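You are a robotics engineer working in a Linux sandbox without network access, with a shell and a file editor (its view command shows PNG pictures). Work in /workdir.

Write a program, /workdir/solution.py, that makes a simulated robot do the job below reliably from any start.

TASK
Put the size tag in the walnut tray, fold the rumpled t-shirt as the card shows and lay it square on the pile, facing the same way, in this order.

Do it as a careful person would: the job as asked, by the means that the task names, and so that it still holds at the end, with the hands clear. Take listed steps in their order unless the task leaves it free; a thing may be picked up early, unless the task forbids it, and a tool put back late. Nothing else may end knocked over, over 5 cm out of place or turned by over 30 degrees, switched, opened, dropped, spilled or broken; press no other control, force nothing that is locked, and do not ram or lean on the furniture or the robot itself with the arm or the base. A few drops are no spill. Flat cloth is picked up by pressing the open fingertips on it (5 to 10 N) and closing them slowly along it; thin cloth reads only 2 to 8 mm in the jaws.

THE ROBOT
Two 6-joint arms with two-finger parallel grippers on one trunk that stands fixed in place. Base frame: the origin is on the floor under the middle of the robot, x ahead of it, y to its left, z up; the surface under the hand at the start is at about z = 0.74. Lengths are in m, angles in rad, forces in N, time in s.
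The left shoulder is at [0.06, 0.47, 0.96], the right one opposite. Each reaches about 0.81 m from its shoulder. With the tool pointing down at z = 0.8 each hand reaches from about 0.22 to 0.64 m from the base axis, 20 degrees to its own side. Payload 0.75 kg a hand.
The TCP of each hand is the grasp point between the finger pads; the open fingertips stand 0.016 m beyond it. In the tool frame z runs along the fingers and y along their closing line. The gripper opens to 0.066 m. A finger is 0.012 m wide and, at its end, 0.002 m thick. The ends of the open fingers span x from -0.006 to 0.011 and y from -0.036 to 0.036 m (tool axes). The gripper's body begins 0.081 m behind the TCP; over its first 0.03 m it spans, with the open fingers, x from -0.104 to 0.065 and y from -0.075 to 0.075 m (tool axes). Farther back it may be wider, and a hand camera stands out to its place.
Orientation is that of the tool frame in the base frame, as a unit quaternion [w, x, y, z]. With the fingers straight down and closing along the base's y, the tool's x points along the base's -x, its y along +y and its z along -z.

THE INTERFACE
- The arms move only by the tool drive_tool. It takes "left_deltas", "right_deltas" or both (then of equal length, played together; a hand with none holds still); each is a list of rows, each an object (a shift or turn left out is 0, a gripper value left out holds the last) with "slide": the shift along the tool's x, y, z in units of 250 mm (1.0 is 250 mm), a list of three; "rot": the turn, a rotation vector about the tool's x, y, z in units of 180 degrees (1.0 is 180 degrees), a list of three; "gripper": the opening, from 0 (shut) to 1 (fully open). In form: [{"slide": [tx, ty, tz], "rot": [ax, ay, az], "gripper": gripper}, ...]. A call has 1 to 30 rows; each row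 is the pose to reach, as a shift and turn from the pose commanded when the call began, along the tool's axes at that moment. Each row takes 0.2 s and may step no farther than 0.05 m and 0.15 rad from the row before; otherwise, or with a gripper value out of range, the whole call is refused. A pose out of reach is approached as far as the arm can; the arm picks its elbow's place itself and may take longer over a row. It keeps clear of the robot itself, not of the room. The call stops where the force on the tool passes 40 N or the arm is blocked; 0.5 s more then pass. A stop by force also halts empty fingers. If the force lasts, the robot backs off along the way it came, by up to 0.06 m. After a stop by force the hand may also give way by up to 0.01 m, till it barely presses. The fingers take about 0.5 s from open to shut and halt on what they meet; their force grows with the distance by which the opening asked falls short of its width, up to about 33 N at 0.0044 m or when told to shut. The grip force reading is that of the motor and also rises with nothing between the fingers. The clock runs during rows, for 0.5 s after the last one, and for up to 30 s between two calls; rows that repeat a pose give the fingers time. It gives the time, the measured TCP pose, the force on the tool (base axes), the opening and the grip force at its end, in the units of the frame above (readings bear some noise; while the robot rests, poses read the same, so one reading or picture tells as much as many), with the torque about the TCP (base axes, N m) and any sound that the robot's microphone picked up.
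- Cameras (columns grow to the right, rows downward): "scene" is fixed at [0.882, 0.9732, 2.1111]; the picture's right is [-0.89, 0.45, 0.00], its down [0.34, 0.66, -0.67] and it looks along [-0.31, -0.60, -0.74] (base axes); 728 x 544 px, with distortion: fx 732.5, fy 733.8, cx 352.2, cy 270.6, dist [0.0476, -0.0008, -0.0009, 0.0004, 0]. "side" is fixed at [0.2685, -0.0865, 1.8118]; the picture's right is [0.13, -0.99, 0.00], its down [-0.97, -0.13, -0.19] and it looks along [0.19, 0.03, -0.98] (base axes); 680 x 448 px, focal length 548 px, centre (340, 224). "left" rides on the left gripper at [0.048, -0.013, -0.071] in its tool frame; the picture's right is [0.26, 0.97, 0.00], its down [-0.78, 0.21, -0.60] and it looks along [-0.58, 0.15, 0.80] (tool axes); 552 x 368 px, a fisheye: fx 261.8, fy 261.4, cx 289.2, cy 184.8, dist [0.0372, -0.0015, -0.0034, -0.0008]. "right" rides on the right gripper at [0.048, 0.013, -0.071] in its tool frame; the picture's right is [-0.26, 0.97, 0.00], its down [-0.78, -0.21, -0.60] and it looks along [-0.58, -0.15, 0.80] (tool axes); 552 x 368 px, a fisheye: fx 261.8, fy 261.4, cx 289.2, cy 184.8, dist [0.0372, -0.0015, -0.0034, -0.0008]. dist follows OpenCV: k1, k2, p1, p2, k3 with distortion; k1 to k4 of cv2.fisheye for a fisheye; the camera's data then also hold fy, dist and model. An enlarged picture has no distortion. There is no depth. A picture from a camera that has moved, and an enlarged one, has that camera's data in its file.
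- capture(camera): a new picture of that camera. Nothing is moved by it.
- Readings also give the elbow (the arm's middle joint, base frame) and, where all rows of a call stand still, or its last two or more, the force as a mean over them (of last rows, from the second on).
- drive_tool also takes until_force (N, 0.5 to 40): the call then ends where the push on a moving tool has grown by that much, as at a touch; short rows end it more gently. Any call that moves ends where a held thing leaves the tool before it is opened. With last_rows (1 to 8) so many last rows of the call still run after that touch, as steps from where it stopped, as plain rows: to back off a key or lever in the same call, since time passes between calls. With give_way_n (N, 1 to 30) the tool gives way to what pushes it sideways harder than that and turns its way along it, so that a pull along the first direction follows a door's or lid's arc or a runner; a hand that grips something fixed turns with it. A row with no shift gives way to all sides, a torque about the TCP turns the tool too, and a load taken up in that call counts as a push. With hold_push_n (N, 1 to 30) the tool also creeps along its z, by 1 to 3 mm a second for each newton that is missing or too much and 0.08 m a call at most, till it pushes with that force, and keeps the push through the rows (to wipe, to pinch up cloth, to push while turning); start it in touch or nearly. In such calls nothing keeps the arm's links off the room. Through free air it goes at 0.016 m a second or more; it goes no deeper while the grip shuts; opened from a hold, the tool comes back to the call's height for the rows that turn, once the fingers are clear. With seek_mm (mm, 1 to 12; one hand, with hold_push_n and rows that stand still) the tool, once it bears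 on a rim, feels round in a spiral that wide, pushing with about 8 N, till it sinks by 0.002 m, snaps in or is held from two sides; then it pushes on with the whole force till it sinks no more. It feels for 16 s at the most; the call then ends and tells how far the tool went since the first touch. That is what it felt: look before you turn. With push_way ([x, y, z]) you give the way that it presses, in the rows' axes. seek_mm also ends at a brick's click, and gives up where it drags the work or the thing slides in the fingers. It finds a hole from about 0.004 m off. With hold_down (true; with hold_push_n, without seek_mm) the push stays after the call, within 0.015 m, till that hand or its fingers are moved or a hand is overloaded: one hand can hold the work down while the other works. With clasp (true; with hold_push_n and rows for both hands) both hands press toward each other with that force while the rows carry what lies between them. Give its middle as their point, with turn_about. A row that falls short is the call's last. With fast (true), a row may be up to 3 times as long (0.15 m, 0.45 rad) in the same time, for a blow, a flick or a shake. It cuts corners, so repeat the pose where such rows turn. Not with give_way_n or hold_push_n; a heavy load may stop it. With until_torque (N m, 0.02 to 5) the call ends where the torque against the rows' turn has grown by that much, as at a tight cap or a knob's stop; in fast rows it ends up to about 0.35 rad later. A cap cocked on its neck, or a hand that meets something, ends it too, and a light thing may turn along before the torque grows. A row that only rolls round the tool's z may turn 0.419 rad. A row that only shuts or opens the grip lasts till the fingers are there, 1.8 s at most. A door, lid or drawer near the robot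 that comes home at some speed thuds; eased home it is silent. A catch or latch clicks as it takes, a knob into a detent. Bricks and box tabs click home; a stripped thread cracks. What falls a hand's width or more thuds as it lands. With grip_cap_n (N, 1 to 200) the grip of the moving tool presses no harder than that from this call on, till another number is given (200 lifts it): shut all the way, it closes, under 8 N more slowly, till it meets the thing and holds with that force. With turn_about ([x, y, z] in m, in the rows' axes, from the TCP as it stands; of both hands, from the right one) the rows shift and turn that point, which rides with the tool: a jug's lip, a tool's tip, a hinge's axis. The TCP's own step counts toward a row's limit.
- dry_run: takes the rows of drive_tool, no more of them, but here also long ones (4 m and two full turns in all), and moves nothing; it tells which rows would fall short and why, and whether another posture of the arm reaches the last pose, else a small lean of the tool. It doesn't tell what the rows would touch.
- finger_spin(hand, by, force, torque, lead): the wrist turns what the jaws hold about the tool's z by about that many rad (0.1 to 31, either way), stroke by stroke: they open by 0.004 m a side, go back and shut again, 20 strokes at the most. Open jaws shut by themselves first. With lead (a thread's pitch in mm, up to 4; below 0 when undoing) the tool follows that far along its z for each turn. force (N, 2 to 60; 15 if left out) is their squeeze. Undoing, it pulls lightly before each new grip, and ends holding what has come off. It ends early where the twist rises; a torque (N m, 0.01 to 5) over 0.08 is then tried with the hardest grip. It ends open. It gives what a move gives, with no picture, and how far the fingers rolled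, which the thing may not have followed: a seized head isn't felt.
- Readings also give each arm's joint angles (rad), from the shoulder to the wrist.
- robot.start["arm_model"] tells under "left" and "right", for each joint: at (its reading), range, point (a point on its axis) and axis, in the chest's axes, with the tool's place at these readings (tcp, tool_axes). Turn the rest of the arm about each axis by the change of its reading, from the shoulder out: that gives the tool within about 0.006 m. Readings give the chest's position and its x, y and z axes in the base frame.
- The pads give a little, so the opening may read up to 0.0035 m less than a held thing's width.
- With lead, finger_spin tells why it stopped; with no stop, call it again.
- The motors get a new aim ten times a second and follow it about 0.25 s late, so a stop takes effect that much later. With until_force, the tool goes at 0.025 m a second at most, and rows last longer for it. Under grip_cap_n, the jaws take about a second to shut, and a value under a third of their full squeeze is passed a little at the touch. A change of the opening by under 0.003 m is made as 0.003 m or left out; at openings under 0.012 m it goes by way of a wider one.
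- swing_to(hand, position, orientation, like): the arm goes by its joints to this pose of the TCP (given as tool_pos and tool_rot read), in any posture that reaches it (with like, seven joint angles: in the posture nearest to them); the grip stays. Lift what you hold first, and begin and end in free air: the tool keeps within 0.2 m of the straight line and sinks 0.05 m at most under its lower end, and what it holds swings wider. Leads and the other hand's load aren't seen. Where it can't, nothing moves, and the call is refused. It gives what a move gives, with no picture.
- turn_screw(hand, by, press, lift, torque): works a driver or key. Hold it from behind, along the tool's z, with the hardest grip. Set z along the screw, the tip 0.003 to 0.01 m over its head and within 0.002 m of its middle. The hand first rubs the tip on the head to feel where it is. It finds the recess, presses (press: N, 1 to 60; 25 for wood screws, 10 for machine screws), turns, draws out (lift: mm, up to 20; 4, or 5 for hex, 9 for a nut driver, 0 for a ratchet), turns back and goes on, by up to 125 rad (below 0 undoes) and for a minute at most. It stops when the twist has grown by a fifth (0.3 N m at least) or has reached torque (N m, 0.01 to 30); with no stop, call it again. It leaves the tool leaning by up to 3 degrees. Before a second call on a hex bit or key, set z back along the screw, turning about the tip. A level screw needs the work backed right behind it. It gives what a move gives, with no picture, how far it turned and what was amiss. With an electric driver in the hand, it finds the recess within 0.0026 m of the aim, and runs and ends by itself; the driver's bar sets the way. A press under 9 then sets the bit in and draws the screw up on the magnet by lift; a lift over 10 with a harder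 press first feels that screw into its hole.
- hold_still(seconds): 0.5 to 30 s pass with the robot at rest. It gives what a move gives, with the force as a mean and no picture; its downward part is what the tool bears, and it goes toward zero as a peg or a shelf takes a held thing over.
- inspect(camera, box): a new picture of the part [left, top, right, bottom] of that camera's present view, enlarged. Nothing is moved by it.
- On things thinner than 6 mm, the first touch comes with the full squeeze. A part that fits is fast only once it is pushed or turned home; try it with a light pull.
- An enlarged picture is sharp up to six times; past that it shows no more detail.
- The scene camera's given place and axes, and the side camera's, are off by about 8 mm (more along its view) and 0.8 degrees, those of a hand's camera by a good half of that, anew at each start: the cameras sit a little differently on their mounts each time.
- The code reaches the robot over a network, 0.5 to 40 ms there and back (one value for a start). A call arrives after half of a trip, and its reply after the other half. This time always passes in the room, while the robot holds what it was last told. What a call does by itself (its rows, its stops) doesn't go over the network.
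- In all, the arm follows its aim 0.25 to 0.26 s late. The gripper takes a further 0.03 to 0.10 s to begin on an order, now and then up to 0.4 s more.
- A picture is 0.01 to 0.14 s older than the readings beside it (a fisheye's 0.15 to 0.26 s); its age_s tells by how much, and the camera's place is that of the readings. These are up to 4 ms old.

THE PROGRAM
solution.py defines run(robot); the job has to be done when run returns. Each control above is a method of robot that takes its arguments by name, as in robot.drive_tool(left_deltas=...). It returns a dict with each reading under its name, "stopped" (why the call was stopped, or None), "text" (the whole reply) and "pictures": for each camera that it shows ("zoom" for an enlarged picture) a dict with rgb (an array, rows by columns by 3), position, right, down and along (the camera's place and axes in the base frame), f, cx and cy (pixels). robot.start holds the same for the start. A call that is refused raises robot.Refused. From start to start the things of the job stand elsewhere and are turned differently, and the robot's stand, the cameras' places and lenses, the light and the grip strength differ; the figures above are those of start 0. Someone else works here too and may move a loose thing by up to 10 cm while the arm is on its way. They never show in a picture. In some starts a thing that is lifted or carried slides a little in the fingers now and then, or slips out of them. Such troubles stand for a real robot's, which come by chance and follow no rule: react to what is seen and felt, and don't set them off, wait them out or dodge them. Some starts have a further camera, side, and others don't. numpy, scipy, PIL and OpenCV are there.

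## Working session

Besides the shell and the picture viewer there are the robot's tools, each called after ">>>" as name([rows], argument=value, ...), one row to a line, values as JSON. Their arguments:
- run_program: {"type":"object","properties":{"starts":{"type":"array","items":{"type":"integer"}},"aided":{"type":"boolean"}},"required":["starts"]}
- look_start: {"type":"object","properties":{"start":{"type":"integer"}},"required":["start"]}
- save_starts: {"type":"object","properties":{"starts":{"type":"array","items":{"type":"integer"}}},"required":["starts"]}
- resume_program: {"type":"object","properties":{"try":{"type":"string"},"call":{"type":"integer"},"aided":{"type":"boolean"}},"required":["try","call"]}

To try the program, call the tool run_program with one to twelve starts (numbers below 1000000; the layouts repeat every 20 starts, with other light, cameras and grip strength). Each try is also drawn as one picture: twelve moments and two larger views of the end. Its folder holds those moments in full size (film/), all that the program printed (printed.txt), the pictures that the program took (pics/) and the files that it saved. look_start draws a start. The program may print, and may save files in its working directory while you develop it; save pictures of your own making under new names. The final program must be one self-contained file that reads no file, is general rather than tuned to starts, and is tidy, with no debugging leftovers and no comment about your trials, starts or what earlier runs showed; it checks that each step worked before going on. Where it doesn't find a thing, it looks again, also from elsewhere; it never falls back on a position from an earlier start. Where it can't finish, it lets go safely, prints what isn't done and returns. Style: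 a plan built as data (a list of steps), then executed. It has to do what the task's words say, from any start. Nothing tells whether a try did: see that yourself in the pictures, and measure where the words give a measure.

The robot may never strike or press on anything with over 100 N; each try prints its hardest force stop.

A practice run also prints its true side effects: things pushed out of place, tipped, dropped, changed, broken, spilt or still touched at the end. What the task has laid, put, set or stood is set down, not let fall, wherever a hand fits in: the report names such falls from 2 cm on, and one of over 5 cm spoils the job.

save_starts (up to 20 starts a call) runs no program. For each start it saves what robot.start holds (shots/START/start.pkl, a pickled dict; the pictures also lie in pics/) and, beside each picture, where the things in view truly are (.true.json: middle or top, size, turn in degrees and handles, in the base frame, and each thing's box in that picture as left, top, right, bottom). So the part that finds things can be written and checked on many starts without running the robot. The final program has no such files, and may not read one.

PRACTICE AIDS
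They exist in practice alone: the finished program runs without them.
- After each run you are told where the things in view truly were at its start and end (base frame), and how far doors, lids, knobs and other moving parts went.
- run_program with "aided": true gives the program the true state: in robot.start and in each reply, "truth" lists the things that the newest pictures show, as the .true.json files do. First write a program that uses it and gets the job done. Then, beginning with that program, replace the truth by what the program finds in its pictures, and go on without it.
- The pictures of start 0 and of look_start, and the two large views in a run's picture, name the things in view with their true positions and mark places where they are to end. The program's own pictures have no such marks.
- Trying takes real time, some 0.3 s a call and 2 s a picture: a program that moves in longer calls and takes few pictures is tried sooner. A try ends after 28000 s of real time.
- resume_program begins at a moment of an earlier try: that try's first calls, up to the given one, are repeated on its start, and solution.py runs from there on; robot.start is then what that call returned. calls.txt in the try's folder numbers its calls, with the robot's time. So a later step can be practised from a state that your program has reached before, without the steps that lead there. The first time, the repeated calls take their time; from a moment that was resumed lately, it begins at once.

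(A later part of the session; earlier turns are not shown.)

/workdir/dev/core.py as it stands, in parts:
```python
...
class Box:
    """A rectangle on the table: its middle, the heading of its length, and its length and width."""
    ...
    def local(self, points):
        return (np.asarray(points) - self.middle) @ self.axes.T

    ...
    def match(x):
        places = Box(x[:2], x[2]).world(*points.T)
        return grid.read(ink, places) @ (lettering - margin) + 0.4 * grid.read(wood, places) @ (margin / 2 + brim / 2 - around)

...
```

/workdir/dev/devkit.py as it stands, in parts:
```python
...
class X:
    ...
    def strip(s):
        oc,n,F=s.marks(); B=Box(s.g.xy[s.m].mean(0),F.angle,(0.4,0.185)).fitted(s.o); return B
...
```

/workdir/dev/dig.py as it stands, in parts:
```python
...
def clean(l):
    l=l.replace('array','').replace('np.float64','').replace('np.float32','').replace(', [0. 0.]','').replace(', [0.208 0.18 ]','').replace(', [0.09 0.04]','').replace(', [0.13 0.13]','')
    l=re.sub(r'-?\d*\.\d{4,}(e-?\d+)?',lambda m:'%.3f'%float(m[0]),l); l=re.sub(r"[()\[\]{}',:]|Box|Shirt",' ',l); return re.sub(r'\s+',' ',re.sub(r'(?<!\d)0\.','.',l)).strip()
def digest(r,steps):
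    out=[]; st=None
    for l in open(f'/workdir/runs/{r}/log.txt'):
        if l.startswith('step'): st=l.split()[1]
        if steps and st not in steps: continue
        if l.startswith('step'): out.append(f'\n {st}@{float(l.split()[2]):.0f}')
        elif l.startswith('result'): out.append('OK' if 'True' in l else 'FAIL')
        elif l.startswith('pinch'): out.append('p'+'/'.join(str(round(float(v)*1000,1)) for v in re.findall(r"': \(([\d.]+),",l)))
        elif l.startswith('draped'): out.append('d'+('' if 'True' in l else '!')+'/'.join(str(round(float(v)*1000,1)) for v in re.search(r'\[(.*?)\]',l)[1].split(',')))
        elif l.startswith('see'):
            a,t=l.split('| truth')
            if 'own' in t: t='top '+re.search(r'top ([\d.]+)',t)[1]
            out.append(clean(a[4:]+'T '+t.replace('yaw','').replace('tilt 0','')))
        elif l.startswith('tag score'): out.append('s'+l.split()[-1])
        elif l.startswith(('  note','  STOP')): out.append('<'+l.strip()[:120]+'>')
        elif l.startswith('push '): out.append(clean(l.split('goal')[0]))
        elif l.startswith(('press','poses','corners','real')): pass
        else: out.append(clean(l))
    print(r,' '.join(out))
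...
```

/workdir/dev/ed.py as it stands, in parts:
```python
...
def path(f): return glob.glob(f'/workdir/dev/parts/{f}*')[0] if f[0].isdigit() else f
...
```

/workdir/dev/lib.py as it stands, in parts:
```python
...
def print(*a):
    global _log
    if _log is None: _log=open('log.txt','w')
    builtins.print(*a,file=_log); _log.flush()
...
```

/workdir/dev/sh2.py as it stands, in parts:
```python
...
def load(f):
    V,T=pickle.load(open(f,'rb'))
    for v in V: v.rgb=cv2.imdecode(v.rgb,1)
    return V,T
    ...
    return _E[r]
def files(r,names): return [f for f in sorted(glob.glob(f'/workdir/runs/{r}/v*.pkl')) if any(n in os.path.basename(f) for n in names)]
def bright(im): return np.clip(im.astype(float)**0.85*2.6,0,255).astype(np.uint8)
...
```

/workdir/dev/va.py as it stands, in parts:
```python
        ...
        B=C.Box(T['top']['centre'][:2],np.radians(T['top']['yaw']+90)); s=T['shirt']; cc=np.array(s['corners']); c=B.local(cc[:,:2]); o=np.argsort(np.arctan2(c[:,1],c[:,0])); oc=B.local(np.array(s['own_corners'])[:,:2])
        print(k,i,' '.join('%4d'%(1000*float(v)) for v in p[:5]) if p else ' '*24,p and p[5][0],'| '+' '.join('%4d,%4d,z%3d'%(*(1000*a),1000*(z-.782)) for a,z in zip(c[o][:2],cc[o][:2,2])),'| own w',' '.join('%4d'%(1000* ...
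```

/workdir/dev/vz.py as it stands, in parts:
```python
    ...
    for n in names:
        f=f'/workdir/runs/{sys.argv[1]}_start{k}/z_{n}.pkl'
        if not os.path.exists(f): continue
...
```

```bash
cd /workdir/runs; for d in 026_*; do echo "$d: $(grep '^result' $d/log.txt | awk '{printf "%s%s ", $2, ($3=="True"?"":"!")}') $(grep -c CRASH $d/log.txt) $(grep '^real' $d/log.txt)"; done; cd ../dev; cat > tp.py <<'EOF'
"""pushes: plan against truth, and the packet in the pile's frame at each look"""
from sh2 import *
import re
for k in sys.argv[2:]:
    r=f'{sys.argv[1]}_start{k}'; print('==',k); P={os.path.basename(f)[:-4]:f for f in glob.glob(f'/workdir/runs/{r}/v*.pkl')}
    for l in open(f'/workdir/runs/{r}/log.txt'):
        l=l.replace('Box','').replace(', [0.208 0.18 ]','').replace('array','')
        if l.startswith('push '):
            m=re.match(r'push (\w+) (\(.*?\)) (\[.*\]) goal \(.*?\) (\[.*?\]) (\[.*?\])',l); a=np.array(m[4][1:-1].split(),float); b=np.array(m[5][1:-1].split(),float)
            print('  push',m[1],re.sub(r'\s+',' ',m[3]),'lean %.2f %.2f'%(np.hypot(*a[4:]),np.hypot(*b[4:])))
        elif l.startswith('see pile') or l.startswith('see laid'):
            v=re.search(r'v\d\d_\w+',l)[0]; T=pickle.load(open(P[v],'rb'))[1]; o=''
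            for n in ('top','bottom'):
                if n in T: o+=' %s %.3f,%.3f,%.0f'%(n,*T[n]['centre'][:2],T[n]['yaw']+90)
            if 'top' in T and 'shirt' in T and ('_pile' in v or 'laid' in l):
                B=C.Box(T['top']['centre'][:2],np.radians(T['top']['yaw']+90)); c=B.local(np.array(T['shirt']['corners'])[:,:2]); c=c[np.argsort(np.arctan2(c[:,1],c[:,0]))]
                o+=' | '+' '.join('%d,%d'%tuple(1000*p) for p in c)+' neck %d,%d'%tuple(1000*B.local(T['shirt']['neck'][:2]))+' z%d'%(1000*(T['shirt']['top_z']-0.782))
            print('   ',v,l[9:].split(')')[0][:46] if 'see pile' in l else '',o)
        elif 'STOPPED' in l or (l.startswith('PRINT') and 'pile' in l): print('   ',l[:130].strip())
EOF
python3 tp.py 026 140 142 144 145 148 149 150 151 156 157 158 159
```

```text
026_start140: survey pass stow clear spread hem side fetch! fetch! fetch! fetch! fetch! lay pile! pile tray park  0 real 3689
026_start142: survey pass stow! pass stow clear spread hem side fetch! fetch lay! pile! pile tray! tray! tray! park  0 real 3148
026_start144: survey pass stow clear spread hem side fetch! fetch! fetch lay! pile tray park  0 real 3421
026_start145: survey pass stow clear spread hem side fetch! fetch! fetch! fetch! fetch! lay! pile! pile! pile! pile! pile! tray park  0 real 1792
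026_start148: survey pass! pass! pass! pass! stow! pass! stow! pass! stow! pass! stow! clear spread hem side fetch! fetch! fetch lay! pile! pile! pile! pile! pile! tray park  0 real 4326
026_start149: survey pass stow clear spread hem side fetch! fetch lay pile! pile! pile! pile tray park  0 real 3689
026_start150: survey pass stow clear spread hem side fetch! fetch! fetch! fetch! fetch lay pile! pile tray park  0 real 3597
026_start151: survey pass stow clear spread hem side fetch! fetch! fetch! fetch lay pile! pile tray park  0 real 3687
026_start156: survey pass stow clear spread hem side fetch! fetch! fetch! fetch lay! pile! pile! pile! pile! pile! tray park  0 real 4087
026_start157: survey pass stow clear spread hem side! spread! spread! spread! spread! spread! hem! spread hem side fetch! fetch lay! pile! pile tray park  0 real 5436
026_start158: survey pass stow clear spread hem side fetch! fetch! fetch! fetch lay pile! pile tray park  0 real 3353
026_start159: survey pass stow clear spread hem side fetch! fetch! fetch lay pile! pile tray park  0 real 3143
== 140
    v09_fetch ([ 0.4935 -0.4153], 24.4, [0.211 0.18 ]  top 0.501,-0.411,24 bottom 0.508,-0.404,22
  push right [(1, ([ 0.405, -0.12 , -0.1 ]))] lean 0.40 0.40
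    v10_fetch ([ 0.4039 -0.117 ], -2.9, [0.213 0.181]  top 0.409,-0.114,-3 bottom 0.419,-0.117,-3
  push right [(4, ([ 0.4336, -0.1437, -0.0925])), (5, ([ 0.4056, -0.1194, -0.1 ]))] lean 0.40 0.40
    v11_fetch ([ 0.4335 -0.1315], -2.3, [0.211 0.184]  top 0.440,-0.132,-2 bottom 0.447,-0.133,-2
  push right [(2, ([ 0.4042, -0.1286, -0.1554]))] lean 0.05 0.25
    PRINT After trying to bring the pile within reach of both hands: the pile is not to be seen.
  push right [(1, ([ 0.4056, -0.1201, -0.19 ]))] lean 0.40 0.40
    PRINT After trying to bring the pile within reach of both hands: the pile is not to be seen.
  push right [(4, ([ 0.4314, -0.1507, -0.232 ])), (5, ([ 0.405 , -0.12 , -0.2522]))] lean 0.40 0.40
    v16_fetch ([ 0.4232 -0.1575], -11.6, [0.211 0.184]  top 0.429,-0.158,-10 bottom 0.438,-0.164,-9
    v17_lay ([ 0.4238 -0.1579], -11.8, [0.21  0.186]  top 0.429,-0.158,-10 bottom 0.438,-0.164,-9
    v18_lay   top 0.430,-0.157,-10 bottom 0.438,-0.164,-9 | -107,-93 110,-96 88,75 -102,85 neck 120,-2 z39
  push right [(4, ([ 0.4711, -0.2095, -0.1319])), (3, ([ 0.4935, -0.4153, 0.4267]))] lean 0.40 0.40
    v19_pile ([ 0.4807 -0.2113], -5.5, [0.251 0.206]  top 0.476,-0.197,-4 bottom 0.483,-0.198,-3 | -104,-95 113,-97 90,73 -101,83 neck 122,-3 z39
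  push right [(3, ([ 0.4936, -0.4153, 0.3267]))] lean 0.25 0.40
    v20_pile ([ 0.4875 -0.4273], 14.2, [0.252 0.204]  top 0.483,-0.413,16 bottom 0.491,-0.410,16 | -104,-96 112,-98 90,73 -101,82 neck 122,-3 z39
    PRINT Not done: bring the pile within reach of both hands.
== 142
    v11_fetch ([ 0.4227 -0.3062], 32.5, [0.212 0.182]  top 0.421,-0.307,31 bottom 0.427,-0.302,29
  push right [(3, ([ 0.4442, -0.3399, 0.568 ])), (1, ([ 0.405, -0.12 , -0.2 ]))] lean 0.40 0.40
    v12_fetch ([ 0.445  -0.3413], 32.6, [0.212 0.181]  top 0.444,-0.344,31 bottom 0.450,-0.340,29
  push right [(1, ([ 0.405, -0.12 , -0.2 ]))] lean 0.40 0.40
    v13_fetch ([ 0.3983 -0.1161], -9.4, [0.211 0.18 ]  top 0.398,-0.121,-10 bottom 0.409,-0.130,-10
    v14_lay ([ 0.3981 -0.116 ], -9.3, [0.21 0.18]  top 0.398,-0.121,-10 bottom 0.409,-0.130,-10
    v15_lay   top 0.399,-0.114,-15 bottom 0.409,-0.129,-11 | -111,-85 127,-76 101,97 -114,54 neck 141,23 z42
  push right [(3, ([ 0.4233, -0.3061, 0.468 ]))] lean 0.15 0.40
    v17_pile ([ 0.4787 -0.2879], 24.0, [0.176 0.189]  top 0.412,-0.315,21 bottom 0.420,-0.312,23 | -112,-86 126,-77 101,97 -116,53 neck 142,22 z42
  push right [(2, ([ 0.4248, -0.3111, 0.468 ]))] lean 0.15 0.40
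    v19_pile ([ 0.4316 -0.3076], 24.4, [0.262 0.185]  top 0.405,-0.318,22 bottom 0.412,-0.315,24 | -113,-85 125,-75 100,98 -117,53 neck 140,25 z42
    PRINT Not done: fold the other side in and lay the shirt square on the pile; put the tray back in its place.
== 144
    v09_fetch ([ 0.5606 -0.3401], -5.3, [0.209 0.178]  top 0.567,-0.344,-5 bottom 0.577,-0.346,-8
  push right [(5, ([ 0.3888, -0.2027, -0.0161])), (1, ([ 0.4029, -0.1196, -0.3 ]))] lean 0.05 0.40
    v10_fetch ([ 0.3604 -0.2136], 10.7, [0.21  0.179]  top 0.368,-0.216,11 bottom 0.379,-0.203,8
  push right [(4, ([ 0.3956, -0.2326, 0.1449])), (1, ([ 0.4041, -0.1199, -0.2953]))] lean 0.20 0.40
    v11_fetch ([ 0.3964 -0.2309], 9.2, [0.21  0.179]  top 0.405,-0.234,9 bottom 0.410,-0.222,7
  push right [(1, ([ 0.4026, -0.1199, -0.2721]))] lean 0.40 0.40
    v12_fetch ([ 0.3998 -0.1145], -10.7, [0.21  0.177]  top 0.408,-0.119,-12 bottom 0.412,-0.128,-14
    v13_lay ([ 0.4008 -0.1136], -12.3, [0.209 0.179]  top 0.408,-0.119,-12 bottom 0.412,-0.128,-14
    v14_lay   top 0.408,-0.118,-12 bottom 0.412,-0.128,-14 | -130,-127 92,-95 93,89 -108,87 neck 104,2 z33
  push right [(4, ([ 0.5606, -0.3401, -0.2931]))] lean 0.40 0.40
    v15_pile ([ 0.5565 -0.3342], -10.8, [0.25  0.219]  top 0.573,-0.331,-13 bottom 0.576,-0.340,-14 | -183,-113 93,-97 91,87 -109,84 neck 104,1 z33
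    PRINT Not done: fold the other side in and lay the shirt square on the pile.
== 145
    v09_fetch ([ 0.4416 -0.4338], -19.5, [0.211 0.18 ]  top 0.450,-0.436,-19 bottom 0.460,-0.434,-22
  push right [(5, ([ 0.3828, -0.3528, -0.3055])), (1, ([ 0.4052, -0.12 , -0.2 ]))] lean 0.40 0.40
    v10_fetch ([ 0.3589 -0.343 ], -7.2, [0.21 0.18]  top 0.367,-0.345,-7 bottom 0.376,-0.348,-10
  push right [(1, ([ 0.405, -0.12 , -0.3 ]))] lean 0.40 0.40
    STOPPED drive_tool 215.8 stopped in row 6 (right hand): the force on the tool passed its limit at 40 N (the readings are from af
    PRINT After trying to bring the pile within reach of both hands: the pile is not to be seen.
  push right [(2, ([ 0.3668, -0.1082, -0.3 ])), (0, ([ 0.405, -0.12 , -0.3 ]))] lean 0.30 0.40
    v13_fetch ([0.385  0.0901], 0.6, [0.257 0.139]  top 0.371,-0.313,-5 bottom 0.379,-0.324,-8
  push left [(3, ([ 0.4048, -0.12 , -0.1 ]))] lean 0.40 0.40
    v14_fetch ([0.4419 0.0849], 1.2, [0.257 0.125]  top 0.371,-0.313,-5 bottom 0.379,-0.324,-8
  push left [(3, ([ 0.405, -0.12 , -0.3 ]))] lean 0.40 0.40
    v15_fetch ([0.46   0.0672], -0.4, [0.192 0.16 ]  top 0.371,-0.313,-5 bottom 0.379,-0.324,-8
    PRINT Trying to fold the other side in and lay the shirt square on the pile: the pile is not to be seen.
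  push left [(3, ([ 0.4583, -0.1528, -0.0077])), (3, ([ 0.4415, -0.4338, -0.3405]))] lean 0.40 0.50
    v19_pile ([ 0.426  -0.0822], -21.6, [0.182 0.223]  top 0.371,-0.313,-5 bottom 0.379,-0.324,-8 | 130,189 -18,476 -38,126 -165,334 neck -127,246 z-12
  push left [(3, ([ 0.4068, -0.1494, -0.1813])), (3, ([ 0.4214, -0.4348, -0.1405]))] lean 0.40 0.40
    v20_pile ([ 0.3815 -0.1321], -3.6, [0.206 0.195]  top 0.371,-0.313,-5 bottom 0.379,-0.324,-8 | 125,172 17,431 -44,115 -158,353 neck -130,241 z5
  push right [(4, ([ 0.4598, -0.1942, 0.0424])), (3, ([ 0.4415, -0.4338, -0.3405]))] lean 0.40 0.40
    PRINT After trying to put the pile back in its place: the pile is not to be seen.
  push right [(3, ([ 0.4415, -0.4338, -0.3405]))] lean 0.35 0.40
    v23_pile ([ 0.3702 -0.3792], -35.5, [0.186 0.196]  top 0.330,-0.415,-39 bottom 0.335,-0.418,-42 | 131,75 162,121 -37,313 -140,178 neck -68,114 z19
  push right [(0, ([ 0.4425, -0.4326, -0.5405]))] lean 0.40 0.40
    PRINT After trying to put the pile back in its place: the pile is not to be seen.
    PRINT Not done: bring the pile within reach of both hands; fold the other side in and lay the shirt square on the pile; put the pi
== 148
    STOPPED drive_tool 46.1 stopped in row 6 (right hand): the held thing left the tool; the commanded pose is now the measured one
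    v40_fetch ([ 0.518  -0.3563], -0.9, [0.21  0.179]  top 0.526,-0.356,-1 bottom 0.536,-0.354,-4
  push right [(5, ([ 0.3892, -0.2612, -0.0158])), (1, ([ 0.405, -0.12 , -0.3 ]))] lean 0.25 0.40
    v41_fetch ([ 0.354  -0.2762], 15.3, [0.212 0.179]  top 0.361,-0.275,16 bottom 0.370,-0.263,13
  push right [(0, ([ 0.3931, -0.2678, 0.1543])), (1, ([ 0.405, -0.12 , -0.3 ]))] lean 0.00 0.40
    v42_fetch ([ 0.4042 -0.2718], 5.7, [0.21  0.181]  top 0.412,-0.272,5 bottom 0.412,-0.261,5
  push right [(1, ([ 0.405, -0.12 , -0.2 ]))] lean 0.40 0.40
    v43_fetch ([ 0.406  -0.1194], -10.3, [0.21  0.178]  top 0.413,-0.120,-11 bottom 0.413,-0.129,-11
    v44_lay ([ 0.4064 -0.1171], -11.1, [0.21  0.181]  top 0.413,-0.120,-11 bottom 0.413,-0.129,-11
    v45_lay   top 0.413,-0.120,-11 bottom 0.413,-0.129,-11 | -137,-55 97,-38 98,85 -83,99 neck 109,7 z75
  push right [(4, ([ 0.5211, -0.2284, -0.0263])), (3, ([ 0.518 , -0.3563, -0.0158]))] lean 0.40 0.40
    v46_pile ([ 0.5265 -0.2072], -1.3, [0.227 0.191]  top 0.526,-0.214,1 bottom 0.529,-0.215,1 | -138,-54 101,-36 97,83 -79,97 neck 108,4 z75
    PRINT Trying to put the pile back in its place: the pile lies out of reach.
    v47_pile ([ 0.5273 -0.2078], -1.9, [0.227 0.191]  top 0.526,-0.214,1 bottom 0.529,-0.215,1 | -138,-54 101,-36 97,83 -79,97 neck 108,4 z75
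    PRINT Trying to put the pile back in its place: the pile lies out of reach.
    v48_pile ([ 0.527  -0.2098], -0.3, [0.227 0.187]  top 0.526,-0.214,1 bottom 0.529,-0.215,1 | -138,-54 101,-36 97,83 -79,97 neck 108,4 z75
    PRINT Trying to put the pile back in its place: the pile lies out of reach.
    v49_pile ([ 0.5263 -0.208 ], -2.1, [0.228 0.191]  top 0.526,-0.214,1 bottom 0.529,-0.215,1 | -138,-54 101,-36 97,83 -79,97 neck 108,4 z75
    PRINT Trying to put the pile back in its place: the pile lies out of reach.
    v50_pile ([ 0.5267 -0.2089], -0.7, [0.227 0.188]  top 0.526,-0.214,1 bottom 0.529,-0.215,1 | -138,-54 101,-36 97,83 -79,97 neck 108,4 z75
    PRINT Not done: bring the size tag within reach of the tray; put the size tag in the tray; fold the other side in and lay the shir
== 149
    v08_fetch ([ 0.5366 -0.4106], -20.4, [0.211 0.18 ]  top 0.546,-0.409,-20 bottom 0.555,-0.406,-23
  push right [(1, ([ 0.5611, -0.345 , -0.3563])), (5, ([ 0.4047, -0.1196, -0.3 ]))] lean 0.40 0.40
    v09_fetch ([ 0.5633 -0.345 ], -18.5, [0.211 0.179]  top 0.572,-0.343,-18 bottom 0.578,-0.349,-20
  push right [(5, ([ 0.404 , -0.1201, -0.3 ]))] lean 0.20 0.40
    v10_fetch ([ 0.3804 -0.1155], -11.4, [0.211 0.179]  top 0.387,-0.113,-11 bottom 0.393,-0.121,-13
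    v11_lay ([ 0.3805 -0.1129], -11.8, [0.212 0.178]  top 0.387,-0.113,-11 bottom 0.393,-0.121,-13
    v12_lay   top 0.387,-0.112,-12 bottom 0.393,-0.121,-13 | -117,-107 81,-90 90,89 -114,91 neck 97,3 z31
  push right [(3, ([ 0.3701, -0.1515, -0.3186])), (4, ([ 0.5366, -0.4106, -0.3563]))] lean 0.15 0.30
    v13_pile ([ 0.3548 -0.1598], -17.9, [0.242 0.208]  top 0.374,-0.154,-19 bottom 0.381,-0.155,-20 | -117,-111 81,-94 91,86 -115,86 neck 97,0 z31
  push right [(4, ([ 0.5366, -0.4107, -0.3563]))] lean 0.40 0.40
    v14_pile ([ 0.4931 -0.4311], -48.1, [0.238 0.214]  top 0.513,-0.429,-48 bottom 0.518,-0.425,-54 | -112,-116 84,-96 93,87 -118,80 neck 99,0 z30
  push right [(1, ([ 0.5403, -0.3796, -0.6433])), (3, ([ 0.5248, -0.4027, -0.5352]))] lean 0.40 0.40
    v15_pile ([ 0.5454 -0.39  ], -38.7, [0.237 0.209]  top 0.559,-0.386,-40 bottom 0.558,-0.386,-46 | -108,-116 86,-92 93,89 -117,81 neck 100,1 z31
  push right [(3, ([ 0.5325, -0.4076, -0.5887]))] lean 0.15 0.30
    v16_pile ([ 0.5255 -0.4183], -31.2, [0.238 0.208]  top 0.542,-0.412,-33 bottom 0.543,-0.410,-39 | -110,-116 85,-94 93,87 -117,81 neck 100,0 z30
== 150
    v09_fetch ([ 0.5424 -0.3735], -10.8, [0.21  0.179]  top 0.553,-0.374,-11 bottom 0.563,-0.377,-13
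  push right [(5, ([ 0.3846, -0.2203, -0.1123])), (1, ([ 0.405, -0.12 , -0.3 ]))] lean 0.25 0.40
    STOPPED drive_tool 207.5 stopped in row 2 (right hand): the force on the tool passed its limit at 40 N (the readings are from af
    v10_fetch ([ 0.5437 -0.3571], -10.9, [0.206 0.149]  top 0.553,-0.374,-11 bottom 0.563,-0.377,-13
  push right [(1, ([ 0.5534, -0.3184, -0.3024])), (5, ([ 0.405, -0.12 , -0.3 ]))] lean 0.40 0.40
    v11_fetch ([ 0.5542 -0.324 ], -15.3, [0.21  0.179]  top 0.565,-0.324,-15 bottom 0.573,-0.330,-16
  push right [(5, ([ 0.4015, -0.1227, -0.3 ]))] lean 0.20 0.40
    v12_fetch ([ 0.3687 -0.1293], -5.0, [0.211 0.178]  top 0.379,-0.129,-6 bottom 0.389,-0.136,-7
  push right [(0, ([ 0.4027, -0.1347, -0.2285]))] lean 0.10 0.40
    v13_fetch ([ 0.4039 -0.1319], -13.1, [0.211 0.179]  top 0.414,-0.135,-13 bottom 0.412,-0.138,-12
  push right [(1, ([ 0.4068, -0.1205, -0.2764]))] lean 0.40 0.40
    v14_fetch ([ 0.4077 -0.1244], -13.4, [0.209 0.178]  top 0.417,-0.125,-13 bottom 0.416,-0.129,-13
    v15_lay ([ 0.4057 -0.1227], -13.4, [0.211 0.178]  top 0.417,-0.125,-13 bottom 0.416,-0.129,-13
    v16_lay   top 0.417,-0.124,-13 bottom 0.416,-0.129,-13 | -113,-94 79,-100 109,76 -107,97 neck 109,2 z41
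  push right [(3, ([ 0.3894, -0.1907, -0.2346])), (4, ([ 0.5424, -0.3735, -0.1893]))] lean 0.10 0.40
    v17_pile ([ 0.3795 -0.2103], -16.4, [0.248 0.213]  top 0.396,-0.202,-16 bottom 0.396,-0.202,-16 | -119,-91 80,-101 108,74 -109,92 neck 110,0 z40
  push right [(4, ([ 0.5421, -0.3739, 0.0107]))] lean 0.40 0.40
    v18_pile ([ 0.5456 -0.3865], -0.7, [0.249 0.212]  top 0.557,-0.377,1 bottom 0.561,-0.373,1 | -113,-98 80,-103 110,73 -108,92 neck 110,0 z40
== 151
    v08_fetch ([ 0.3844 -0.3439], -27.2, [0.211 0.181]  top 0.391,-0.343,-27 bottom 0.400,-0.340,-30
  push right [(5, ([ 0.353 , -0.2813, -0.4988])), (1, ([ 0.4051, -0.12 , -0.3 ]))] lean 0.40 0.40
    v09_fetch ([ 0.3319 -0.2674], -17.2, [0.211 0.181]  top 0.337,-0.266,-17 bottom 0.345,-0.263,-19
  push right [(1, ([ 0.4049, -0.12 , -0.4 ]))] lean 0.40 0.40
    STOPPED drive_tool 221.0 stopped in row 7 (right hand): the force on the tool passed its limit at 40 N (the readings are from af
    v10_fetch ([ 0.3479 -0.2321], -21.4, [0.209 0.178]  top 0.353,-0.226,-23 bottom 0.357,-0.229,-24
  push right [(1, ([ 0.4049, -0.12 , -0.4 ]))] lean 0.40 0.40
    STOPPED drive_tool 236.9 stopped in row 6 (right hand): the force on the tool passed its limit at 40 N (the readings are from af
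    v11_fetch ([ 0.3497 -0.2201], -21.4, [0.211 0.18 ]  top 0.356,-0.214,-23 bottom 0.360,-0.217,-24
  push right [(1, ([ 0.4017, -0.1183, -0.4 ]))] lean 0.40 0.40
    v12_fetch ([ 0.4051 -0.1197], -20.5, [0.212 0.18 ]  top 0.409,-0.118,-21 bottom 0.413,-0.122,-22
    v13_lay ([ 0.4052 -0.1185], -21.7, [0.21  0.181]  top 0.409,-0.118,-21 bottom 0.413,-0.122,-22
    v14_lay   top 0.411,-0.115,-21 bottom 0.414,-0.120,-21 | -81,-98 133,-79 123,88 -99,76 neck 108,21 z32
  push right [(4, ([ 0.4262, -0.1525, -0.3374])), (3, ([ 0.3842, -0.3439, -0.3743]))] lean 0.40 0.40
    v15_pile ([ 0.4312 -0.1553], -16.4, [0.247 0.201]  top 0.422,-0.142,-19 bottom 0.426,-0.149,-19 | -78,-101 136,-83 125,85 -96,72 neck 112,17 z32
  push right [(3, ([ 0.381 , -0.343 , -0.4743]))] lean 0.15 0.40
    v16_pile ([ 0.3758 -0.3489], -25.5, [0.247 0.202]  top 0.371,-0.333,-28 bottom 0.377,-0.329,-28 | -78,-101 136,-83 127,84 -97,71 neck 111,17 z32
== 156
    v09_fetch ([ 0.4087 -0.5318], 3.4, [0.208 0.178]  top 0.404,-0.533,3 bottom 0.415,-0.527,1
  push right [(1, ([ 0.4052, -0.12 , -0.3 ]))] lean 0.40 0.40
    STOPPED drive_tool 224.9 stopped in row 13 (right hand): the force on the tool passed its limit at 40 N (the readings are from a
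    v10_fetch ([ 0.3946 -0.2475], 0.9, [0.207 0.175]  top 0.390,-0.248,-1 bottom 0.402,-0.252,0
  push right [(1, ([ 0.405, -0.12 , -0.2 ]))] lean 0.40 0.40
    v11_fetch ([ 0.4095 -0.1216], -9.7, [0.21  0.177]  top 0.404,-0.125,-11 bottom 0.415,-0.137,-11
  push right [(5, ([ 0.3815, -0.0931, -0.1827])), (4, ([ 0.4045, -0.1204, -0.2363]))] lean 0.40 0.40
    v12_fetch ([ 0.3617 -0.0848], -11.8, [0.202 0.183]  top 0.352,-0.091,-10 bottom 0.363,-0.103,-10
  push right [(4, ([ 0.3952, -0.1277, -0.289 ]))] lean 0.40 0.40
    v13_fetch ([ 0.3974 -0.1243], -11.6, [0.204 0.181]  top 0.391,-0.131,-9 bottom 0.397,-0.141,-9
    v14_lay ([ 0.397  -0.1238], -10.7, [0.208 0.182]  top 0.391,-0.131,-9 bottom 0.397,-0.141,-9
    v15_lay   top 0.391,-0.130,-10 bottom 0.397,-0.141,-9 | -202,-130 80,-91 67,82 -136,59 neck 87,-4 z41
  push right [(3, ([ 0.4085, -0.5318, 0.0593]))] lean 0.15 0.40
    PRINT After trying to put the pile back in its place: the pile is not to be seen.
  push right [(0, ([ 0.4485, -0.5294, 0.0593])), (2, ([ 0.4087, -0.5318, 0.0593]))] lean 0.15 0.20
    PRINT After trying to put the pile back in its place: the pile is not to be seen.
  push right [(2, ([ 0.4087, -0.5318, 0.0593]))] lean 0.40 0.40
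    PRINT After trying to put the pile back in its place: the pile is not to be seen.
  push right [(3, ([ 0.4111, -0.5717, 0.0593])), (1, ([ 0.4087, -0.5318, 0.0593]))] lean 0.40 0.40
    PRINT After trying to put the pile back in its place: the pile is not to be seen.
  push right [(1, ([ 0.4087, -0.5318, 0.0593]))] lean 0.40 0.40
    v24_pile ([ 0.3431 -0.537 ], 10.2, [0.259 0.196]  top 0.361,-0.524,8 bottom 0.367,-0.524,9 | -187,-74 38,-98 60,35 -162,91 neck 41,-41 z25
    PRINT Not done: fold the other side in and lay the shirt square on the pile; put the pile back in its place.
== 157
    STOPPED drive_tool 272.9 stopped in row 15 (right hand): the held thing left the tool; the commanded pose is now the measured on
    STOPPED drive_tool 377.0 stopped in row 4 (left hand): the held thing left the tool; the commanded pose is now the measured one
    v18_fetch ([ 0.4834 -0.4616], -13.2, [0.205 0.176]  top 0.492,-0.462,-13 bottom 0.502,-0.463,-16
  push right [(2, ([ 0.3841, -0.4526, 0.0493])), (1, ([ 0.4051, -0.12 , -0.3 ]))] lean 0.30 0.40
    v19_fetch ([ 0.3507 -0.4448], 5.1, [0.206 0.175]  top 0.359,-0.444,5 bottom 0.370,-0.437,2
  push right [(1, ([ 0.4049, -0.12 , -0.3 ]))] lean 0.40 0.40
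    v20_fetch ([ 0.4062 -0.1146], -15.1, [0.207 0.175]  top 0.413,-0.117,-16 bottom 0.421,-0.123,-16
    v21_lay ([ 0.4067 -0.1129], -15.4, [0.208 0.178]  top 0.413,-0.117,-16 bottom 0.421,-0.123,-16
    STOPPED drive_tool 557.0 stopped in row 16 (left hand): the force on the tool passed its limit at 40 N (the readings are from af
    v22_lay   top 0.414,-0.116,-16 bottom 0.421,-0.123,-16 | -82,-117 89,-85 106,76 -101,70 neck 112,10 z41
  push right [(4, ([ 0.5025, -0.2411, -0.2691])), (3, ([ 0.4832, -0.4616, -0.2307]))] lean 0.40 0.40
    v23_pile ([ 0.4999 -0.2464], -9.4, [0.253 0.207]  top 0.508,-0.235,-13 bottom 0.513,-0.243,-12 | -81,-118 91,-87 101,78 -101,69 neck 113,8 z41
  push right [(3, ([ 0.4833, -0.4616, -0.2307]))] lean 0.25 0.40
    v24_pile ([ 0.4806 -0.4775], -12.4, [0.253 0.206]  top 0.493,-0.462,-16 bottom 0.498,-0.467,-16 | -82,-117 90,-89 102,77 -100,71 neck 113,6 z41
    PRINT Not done: fold the other side in and lay the shirt square on the pile.
== 158
    STOPPED drive_tool 50.0 stopped in row 1 (right hand): the force on the tool passed its limit at 40 N (the readings are from aft
    v09_fetch ([ 0.474  -0.4216], -29.9, [0.21 0.18]  top 0.478,-0.421,-30 bottom 0.486,-0.418,-33
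  push right [(2, ([ 0.3814, -0.3846, -0.2411])), (1, ([ 0.4053, -0.12 , -0.3 ]))] lean 0.40 0.40
    v10_fetch ([ 0.3589 -0.3662], -11.0, [0.21  0.179]  top 0.364,-0.365,-11 bottom 0.372,-0.366,-14
  push right [(1, ([ 0.4051, -0.12 , -0.3 ]))] lean 0.40 0.40
    STOPPED drive_tool 235.0 stopped in row 8 (right hand): the force on the tool passed its limit at 40 N (the readings are from af
    v11_fetch ([ 0.3716 -0.2927], -5.5, [0.211 0.181]  top 0.376,-0.288,-7 bottom 0.386,-0.296,-7
  push right [(1, ([ 0.405, -0.12 , -0.3 ]))] lean 0.40 0.40
    STOPPED drive_tool 252.0 stopped in row 7 (right hand): the force on the tool passed its limit at 40 N (the readings are from af
    v12_fetch ([ 0.3772 -0.2506], -6.1, [0.211 0.178]  top 0.382,-0.245,-7 bottom 0.392,-0.255,-8
  push right [(1, ([ 0.405, -0.12 , -0.3 ]))] lean 0.40 0.40
    v13_fetch ([ 0.4118 -0.1186], -15.1, [0.212 0.18 ]  top 0.414,-0.119,-16 bottom 0.422,-0.128,-17
    v14_lay ([ 0.4132 -0.1179], -15.9, [0.212 0.179]  top 0.414,-0.119,-16 bottom 0.422,-0.128,-17
    v15_lay   top 0.415,-0.117,-16 bottom 0.422,-0.128,-17 | -101,-102 105,-77 90,93 -109,69 neck 100,15 z42
  push right [(4, ([ 0.497 , -0.2171, -0.1407])), (3, ([ 0.4738, -0.4216, -0.3211]))] lean 0.40 0.40
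    v16_pile ([ 0.4906 -0.2188], -5.8, [0.232 0.201]  top 0.491,-0.209,-10 bottom 0.496,-0.221,-10 | -99,-105 107,-79 91,92 -108,67 neck 102,13 z40
  push right [(3, ([ 0.472 , -0.4215, -0.3211]))] lean 0.20 0.40
    v17_pile ([ 0.4783 -0.4394], -15.5, [0.229 0.202]  top 0.481,-0.426,-20 bottom 0.484,-0.428,-21 | -99,-105 106,-79 90,92 -108,67 neck 101,13 z40
== 159
    v09_fetch ([ 0.5085 -0.4011], -2.1, [0.209 0.179]  top 0.514,-0.405,-2 bottom 0.524,-0.404,-5
  push right [(5, ([ 0.3818, -0.3035, -0.036 ])), (1, ([ 0.407, -0.118, -0.3 ]))] lean 0.35 0.40
    v10_fetch ([ 0.3573 -0.3018], 2.5, [0.211 0.179]  top 0.363,-0.305,2 bottom 0.371,-0.300,-1
  push right [(1, ([ 0.3961, -0.1157, -0.3 ]))] lean 0.40 0.40
    STOPPED drive_tool 224.9 stopped in row 7 (right hand): the force on the tool passed its limit at 40 N (the readings are from af
    v11_fetch ([ 0.3586 -0.2584], -3.3, [0.209 0.179]  top 0.366,-0.258,-4 bottom 0.373,-0.267,-6
  push right [(1, ([ 0.3946, -0.1149, -0.3 ]))] lean 0.40 0.40
    v12_fetch ([ 0.3983 -0.1179], -14.0, [0.211 0.177]  top 0.405,-0.122,-14 bottom 0.411,-0.129,-17
    v13_lay ([ 0.3989 -0.1162], -14.8, [0.21  0.179]  top 0.405,-0.122,-14 bottom 0.411,-0.129,-17
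    v14_lay   top 0.405,-0.121,-14 bottom 0.411,-0.128,-17 | -86,-77 104,-84 83,94 -118,69 neck 120,21 z41
  push right [(4, ([ 0.5063, -0.2346, -0.0896])), (3, ([ 0.5085, -0.4011, -0.036 ]))] lean 0.40 0.40
    v15_pile ([ 0.5029 -0.238 ], 1.9, [0.264 0.195]  top 0.505,-0.236,-6 bottom 0.510,-0.246,-8 | -83,-81 106,-85 83,93 -121,63 neck 120,20 z41
  push right [(3, ([ 0.5085, -0.4011, -0.036 ]))] lean 0.35 0.40
    v16_pile ([ 0.5131 -0.4075], 0.5, [0.255 0.192]  top 0.514,-0.404,-3 bottom 0.518,-0.410,-5 | -84,-82 105,-87 84,91 -121,63 neck 120,18 z40
```

```bash
cd /workdir/dev; cat > vb.py <<'EOF'
import sys,glob,pickle,numpy as np,os
import core as C
np.set_printoptions(linewidth=200,precision=3,suppress=True)
def T_(d,n):
    f=f'{d}/z_{n}_side.pkl'
    return pickle.load(open(f,'rb'))[1] if os.path.exists(f) else None
def rows(run,k):
    d=f'/workdir/runs/{run}_start{k}'
    for l in open(d+'/log.txt'):
        if l.startswith('variant'):
            w=l.split(); i=int(w[1]); T=T_(d,f'lay{i}'); B=C.Box(T['top']['centre'][:2],np.radians(T['top']['yaw']+90)); s=T['shirt']
            cc=np.array(s['corners']); c=B.local(cc[:,:2]); o=np.argsort(np.arctan2(c[:,1],c[:,0])); own=lambda T:np.c_[B.local(np.array(T['shirt']['own_corners'])[:,:2]),np.array(T['shirt']['own_corners'])[:,2]-0.782]
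            yield dict(i=i,p=np.array(w[2:6],float),c=c[o],z=cc[o,2]-0.782,own=own(T),hang=own(T_(d,f'hang{i}')),turn=own(T_(d,f'turn{i}')),top=s['top_z']-0.782,neck=B.local(s['neck'][:2]),op=w[7:9])
if __name__=='__main__':
  f=lambda a:','.join('%4d'%(1000*v) for v in a)
  for k in sys.argv[2:]:
    for r in rows(sys.argv[1],k):
        print(k,r['i'],int(r['p'][0]),f(r['p'][1:]),'| LR',f(r['c'][0]),'UR',f(r['c'][1]),'| hang hem',f(r['hang'][1]),'slv',f(r['hang'][2]),'| turn',f(r['turn'][1:3,1]),'| end',f(r['own'][:,1]),'neck',f(r['neck']))
EOF
python3 vb.py 026 140 142 144 148 149 150 151 156 157 158 159
```

```text
140 1 2 -120, 221, -32 | LR -107,-123 UR   96,-127 | hang hem  108,  81, 113 slv   15,  62,  28 | turn  -97,-113 | end   26, -96, -97,  -3 neck  111,  -8
140 2 1  -39,   0,   0 | LR  -88,-103 UR  117, -83 | hang hem  105,  64, 102 slv   19,  18,  25 | turn  -10,   7 | end   27,  -8,   6, -25 neck  112,  -4
140 3 1  -58,   0,   0 | LR -100,-108 UR  122, -82 | hang hem  109,  53, 115 slv   35,  13,  35 | turn  -19, -10 | end   26, -14, -16, -29 neck  110,  -4
140 4 2  -89, 182,  -2 | LR  -91, -59 UR  114, -69 | hang hem  114, 110, 108 slv   42,  41,  28 | turn   21,  59 | end   29,  30,  59, -24 neck  113,   4
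140 5 2 -106, 193, -22 | LR  -91, -83 UR  119, -85 | hang hem  106, 114, 104 slv   41,  36,  26 | turn  -19,  29 | end   20,  -6,  29, -25 neck  113,  -4
140 7 2 -115, 205, -15 | LR -104, -94 UR  109, -98 | hang hem   61, 136, 105 slv   57,  29,  29 | turn    0,  20 | end    9,   3,  20, -31 neck  122,  -5
142 1 2 -118, 220, -11 | LR  -91,-113 UR  115,-109 | hang hem   74, 150, 142 slv   60,  66,  57 | turn  -43, -27 | end   15, -27, -28, -38 neck  138,  12
142 2 2 -136, 206, -22 | LR  -99,-100 UR  116,-111 | hang hem   43, 141, 134 slv   59,  78,  55 | turn  -41, -15 | end   -6, -41, -15, -48 neck  141,  11
142 3 2  -91, 185, -31 | LR -120, -63 UR  130, -57 | hang hem   15, 103, 133 slv   54,  73,  51 | turn    9,  54 | end   -6,   9,  54, -42 neck  138,  21
142 4 2 -102, 198,   2 | LR -126, -60 UR  126, -69 | hang hem   13, 105, 130 slv   52,  88,  51 | turn   15,  55 | end  -13,  16,  55, -46 neck  137,  18
142 5 1  -59,   0,   0 | LR -124, -83 UR  113,-101 | hang hem   14,  45, 127 slv   61,  20,  49 | turn  -39,  -5 | end  -16, -39,  -5, -55 neck  135,  14
142 6 1  -42,   0,   0 | LR -124, -84 UR  116, -88 | hang hem    2,  47, 122 slv   55,  27,  44 | turn  -28,  14 | end  -16, -27,  14, -53 neck  133,  12
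142 7 2 -115, 205, -15 | LR -110, -85 UR  127, -77 | hang hem    4,  91, 127 slv   48,  86,  51 | turn  -26,  27 | end  -17, -25,  27, -52 neck  141,  21
144 1 2 -135, 205,   2 | LR -100,-113 UR  116, -80 | hang hem  117,  92, 141 slv   30,  63,  39 | turn  -56,   1 | end   14, -41,  -3, -38 neck  109,   5
144 2 2 -117, 220, -32 | LR  -87,-132 UR  111,-108 | hang hem  121,  89, 139 slv   34,  62,  34 | turn -100, -51 | end    8, -97, -52, -46 neck  110,   5
144 3 1  -42,   0,   0 | LR  -86, -97 UR  111, -53 | hang hem  100,  73, 113 slv   23,  31,  29 | turn   -8,  19 | end  -26,  -5,  19, -42 neck  105,   2
144 4 2  -92, 183,  -8 | LR -145, -64 UR   94, -74 | hang hem  -62,  79,  56 slv   19,  56,  39 | turn   56,  61 | end  -34,  60,  61, -47 neck  105,   2
144 5 1  -61,   0,   0 | LR -143, -90 UR   87, -97 | hang hem  -73,  41,  57 slv   22,  19,  38 | turn   -1,  -3 | end -101,  -4,  -3, -43 neck  108,   0
144 6 2 -103, 194, -19 | LR -155, -82 UR   98, -87 | hang hem  -62,  56,  48 slv   27,  57,  39 | turn   32,  43 | end  -51,  30,  43, -42 neck  109,   1
144 7 2 -115, 205, -15 | LR -129,-129 UR   92, -97 | hang hem  -80,  64,  55 slv   13,  59,  39 | turn  -25,   4 | end  -99, -22,   5, -50 neck  107,   0
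148 1 1  -59,   0,   0 | LR  -89, -80 UR   91, -93 | hang hem   70,  31, 108 slv   -5,   7,  42 | turn  -38,  -5 | end   25, -36,  -4, -35 neck  109,  -3
148 2 2  -91, 183,   2 | LR -115, -32 UR  104, -54 | hang hem  108,  95, 109 slv   37,  50,  40 | turn   25,  44 | end   20,  39,  52, -21 neck  105,  -1
148 3 2 -102, 199, -17 | LR -115, -33 UR  111, -68 | hang hem  101,  74, 107 slv   34,  51,  41 | turn   -1,  30 | end   23,  12,  40, -34 neck  113,   4
148 4 1  -38,   0,   0 | LR  -95, -60 UR   89, -91 | hang hem   86,  47,  98 slv   13,  19,  43 | turn   -4,  13 | end   20,  -2,  13, -43 neck  116,   1
148 5 2 -120, 220,  -7 | LR  -90,-115 UR   83,-112 | hang hem  101,  80, 104 slv   41,  40,  42 | turn  -31, -23 | end   17, -26, -24, -45 neck  118,   3
148 6 2 -132, 211, -32 | LR  -98,-110 UR   85,-110 | hang hem   92,  93, 100 slv   42,  42,  40 | turn  -50, -14 | end    3, -46, -17, -50 neck  117,   4
148 7 2 -115, 205, -15 | LR -140, -61 UR  100, -40 | hang hem   -8,  71,  31 slv   44,  31,  40 | turn   60,  19 | end   -1,  62,  29, -30 neck  104,  -2
149 1 2  -90, 211,  -7 | LR -106, -95 UR   62, -96 | hang hem   64, 127, 144 slv   -2,  63,  44 | turn  -18,  30 | end   45, -16,  32, -34 neck   91,  -1
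149 2 1  -61,   0,   0 | LR -104,-120 UR   53,-109 | hang hem   55,  82, 143 slv  -17,  13,  46 | turn  -21,  -7 | end   44, -18,  -6, -42 neck   93,   0
149 3 1  -41,   0,   0 | LR -113,-110 UR   65, -99 | hang hem   62,  94, 133 slv   -3,  23,  37 | turn   -7,  11 | end   36,  -4,  13, -43 neck   93,  -1
149 4 2 -135, 187, -31 | LR -117,-103 UR   72,-110 | hang hem   58, 124, 138 slv    1,  46,  41 | turn  -60,   4 | end   29, -55,   4, -45 neck   99,   4
149 5 2 -121, 217,   1 | LR -109,-128 UR   86, -88 | hang hem   69, 124, 135 slv   14,  45,  39 | turn  -63, -26 | end   32, -60, -24, -42 neck   98,   4
149 6 2 -102, 198, -19 | LR -105, -93 UR   79, -92 | hang hem   56, 126, 135 slv   -3,  49,  43 | turn  -23,  36 | end   29, -22,  38, -37 neck   97,   6
149 7 2 -115, 205, -15 | LR -115,-109 UR   82, -93 | hang hem   61, 128, 132 slv    6,  46,  38 | turn  -27,  23 | end   25, -21,  23, -41 neck   97,   1
150 1 2 -103, 197,   0 | LR -114, -71 UR   73, -96 | hang hem   39, 107, 108 slv  -18,  72,  34 | turn    0,  35 | end   15,   4,  37, -44 neck  103,  -3
150 2 2  -88, 185, -18 | LR -112, -64 UR   88, -72 | hang hem   47, 130, 115 slv    5,  72,  33 | turn   24,  53 | end   12,  24,  54, -42 neck  106,   0
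150 3 2 -133, 210, -29 | LR -125,-110 UR   69,-117 | hang hem   43, 136, 109 slv   -1,  72,  29 | turn  -61, -31 | end    6, -57, -35, -57 neck  102,  -5
150 4 1  -38,   0,   0 | LR -120,-102 UR   74,-102 | hang hem   39, 104, 115 slv    2,  31,  32 | turn    6,  13 | end    5,   9,  13, -51 neck  103,  -3
150 5 1  -57,   0,   0 | LR -128,-106 UR   72,-112 | hang hem   39,  89, 132 slv    2,  14,  39 | turn  -21, -14 | end   -2, -14, -15, -54 neck  103,  -8
150 6 2 -122, 221,  -7 | LR -109,-123 UR   72,-118 | hang hem   25, 139, 121 slv    7,  58,  29 | turn  -51, -25 | end    0, -55, -35, -58 neck  105,  -5
150 7 2 -115, 205, -15 | LR -128, -88 UR   84,-100 | hang hem   28, 135, 124 slv   10,  58,  31 | turn  -20,  11 | end    0, -19,  11, -56 neck  106,  -4
151 1 2 -105, 199, -27 | LR  -85, -97 UR  128, -81 | hang hem  143,  49, 149 slv   57,  61,  45 | turn  -29,  35 | end   53, -22,  37, -54 neck  103,  11
151 2 2 -138, 220, -22 | LR  -82,-127 UR  133,-113 | hang hem  153,  73, 142 slv   65,  59,  38 | turn  -92, -61 | end   51, -91, -56, -60 neck  103,   8
151 3 1  -40,   0,   0 | LR  -85, -69 UR  129, -66 | hang hem  155,  45, 134 slv   65,  22,  34 | turn    1,  15 | end   50,   6,  16, -56 neck  103,  11
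151 4 2 -117, 207,  -7 | LR  -83, -92 UR  129, -83 | hang hem  150,  55, 141 slv   68,  60,  40 | turn  -34,  30 | end   49, -27,  33, -70 neck  105,  10
151 5 1  -58,   0,   0 | LR  -80,-124 UR  100,-109 | hang hem  142,  30, 124 slv   49,  18,  30 | turn  -45,  -8 | end   48, -34,  -8, -72 neck  104,   9
151 6 2  -90, 182,   1 | LR  -84, -74 UR  130, -69 | hang hem  155,  66, 141 slv   74,  59,  38 | turn    0,  48 | end   47,   5,  52, -47 neck  104,  11
151 7 2 -115, 205, -15 | LR  -81,-100 UR  134, -84 | hang hem  155,  69, 135 slv   72,  57,  39 | turn  -30,  28 | end   42, -26,  29, -71 neck  105,  12
156 1 1  -43,   0,   0 | LR -121,-119 UR   70,-102 | hang hem  -85,  49,  98 slv  -26,  13,  38 | turn  -27,  -5 | end  -73, -25,  -4, -55 neck   85, -15
156 2 2 -121, 211,   0 | LR -141,-127 UR   74,-102 | hang hem  -92,  68,  67 slv    0,  51,  30 | turn  -36,   5 | end  -88, -37,   5, -62 neck   86, -15
156 3 2  -88, 196, -10 | LR -139, -92 UR  100, -70 | hang hem -102,  61,  61 slv    8,  45,  28 | turn   14,  53 | end  -34,  18,  53, -52 neck   87, -15
156 4 2 -103, 187, -28 | LR -160, -84 UR   83, -89 | hang hem -120,  56,  57 slv    9,  46,  27 | turn    3,  53 | end  -28,   4,  53, -54 neck   88, -14
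156 5 2 -132, 217, -22 | LR -201,-152 UR   70,-113 | hang hem -134,  52,  44 slv    5,  52,  24 | turn -117, -55 | end -117, -92, -57, -69 neck   88, -15
156 6 1  -62,   0,   0 | LR -198,-121 UR   96, -74 | hang hem -131,   8,  36 slv  -12,  18,  21 | turn  -37,  -5 | end  -81, -40,  -5, -67 neck   84, -19
156 7 2 -115, 205, -15 | LR -200,-133 UR  102, -70 | hang hem -122,  49,  31 slv    4,  54,  28 | turn  -40,  41 | end  -93, -38,  44, -67 neck   87, -19
157 1 2 -132, 196,  -2 | LR  -82, -82 UR   76,-103 | hang hem   90,  98, 131 slv   25,  74,  42 | turn  -41,  19 | end   -4, -38,  21, -44 neck  103,  11
157 2 1  -57,   0,   0 | LR  -73,-119 UR   80, -87 | hang hem  102,  63,  99 slv   36,  40,  15 | turn  -39,  -8 | end    7, -37,  -7, -19 neck  101,  11
157 3 1  -40,   0,   0 | LR  -74,-118 UR   70,-101 | hang hem   83,  88, 139 slv   26,  25,  47 | turn  -17,   4 | end  -15, -12,   5, -38 neck  103,  13
157 4 2 -103, 210, -32 | LR  -79,-107 UR   69,-108 | hang hem   54, 142, 147 slv   14,  71,  49 | turn  -39,   0 | end  -17, -37,   1, -43 neck  104,  13
157 5 2 -122, 187,  -7 | LR -109, -71 UR   75, -93 | hang hem   47, 142, 143 slv   13,  68,  48 | turn  -10,  25 | end  -20,   0,  27, -34 neck  103,  12
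157 6 2  -91, 217, -18 | LR  -91,-103 UR   79, -95 | hang hem   37, 144, 143 slv   14,  65,  48 | turn  -11,  12 | end  -21,  -6,  15, -43 neck  104,  11
157 7 2 -115, 205, -15 | LR  -68,-126 UR  117, -39 | hang hem   35, 143, 141 slv   17,  65,  45 | turn  -27,  -2 | end  -26, -15,  -2, -55 neck  107,  12
158 1 1  -59,   0,   0 | LR  -84,-109 UR  107, -75 | hang hem   90,  54, 136 slv    1,  17,  36 | turn  -32,  -8 | end   -7, -25,  -6, -63 neck   95,  10
158 2 2 -117, 217,   1 | LR  -99,-118 UR  107, -84 | hang hem  108, 105, 141 slv   15,  61,  38 | turn  -55,  -2 | end   -6, -46,  -1, -65 neck   98,  16
158 3 2 -107, 186, -32 | LR  -83, -82 UR  106, -78 | hang hem  102,  98, 138 slv   11,  60,  37 | turn  -37,  46 | end    8, -33,  50, -63 neck   97,  14
158 4 1  -38,   0,   0 | LR  -86,-109 UR   87, -94 | hang hem  117,  72, 141 slv   33,  33,  36 | turn  -19,  24 | end  -13, -12,  24, -62 neck   99,  13
158 5 2  -90, 208,  -8 | LR  -95, -85 UR  100, -77 | hang hem  105, 100, 135 slv   20,  52,  33 | turn  -27,  47 | end  -14, -24,  51, -53 neck   98,  11
158 6 2 -132, 194, -18 | LR  -99,-107 UR   99, -90 | hang hem  103, 104, 133 slv   20,  53,  31 | turn  -52,  21 | end  -14, -46,  22, -67 neck   98,  11
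158 7 2 -115, 205, -15 | LR  -97,-108 UR  105, -78 | hang hem  101, 100, 134 slv   16,  49,  35 | turn  -41,  19 | end    2, -38,  20, -68 neck   98,  11
159 1 2 -102, 208, -32 | LR  -83, -83 UR  110, -79 | hang hem   96, 126, 127 slv   41,  63,  36 | turn  -24,  38 | end   54, -21,  39, -19 neck  106,   0
159 2 1  -40,   0,   0 | LR -100, -89 UR   83,-107 | hang hem   81,  96, 109 slv   24,  25,  22 | turn   10,  16 | end   48,  12,  16, -34 neck  104,  -2
159 3 2 -120, 217,   2 | LR  -95,-101 UR   90,-108 | hang hem   69, 157, 132 slv   52,  55,  30 | turn  -12,  17 | end   38,  -8,  18, -38 neck  104,   0
159 4 2  -87, 194, -18 | LR -117, -45 UR   98, -78 | hang hem   56, 165, 143 slv   59,  40,  31 | turn   23,  49 | end   38,  28,  48, -34 neck  113,   5
159 5 1  -59,   0,   0 | LR  -88,-115 UR   92,-105 | hang hem   43,  89, 150 slv   35,  -2,  26 | turn   -9, -20 | end   34,  19, -20, -41 neck  108,   0
159 6 2 -132, 183,  -8 | LR  -91, -83 UR  101, -89 | hang hem   52, 167, 147 slv   62,  43,  36 | turn   -6,  33 | end   29,  22,  31, -41 neck  113,   4
159 7 2 -115, 205, -15 | LR -116, -50 UR   98, -93 | hang hem   61, 146, 142 slv   66,  52,  33 | turn   -2,  37 | end   23,  11,  35, -41 neck  117,   7
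```

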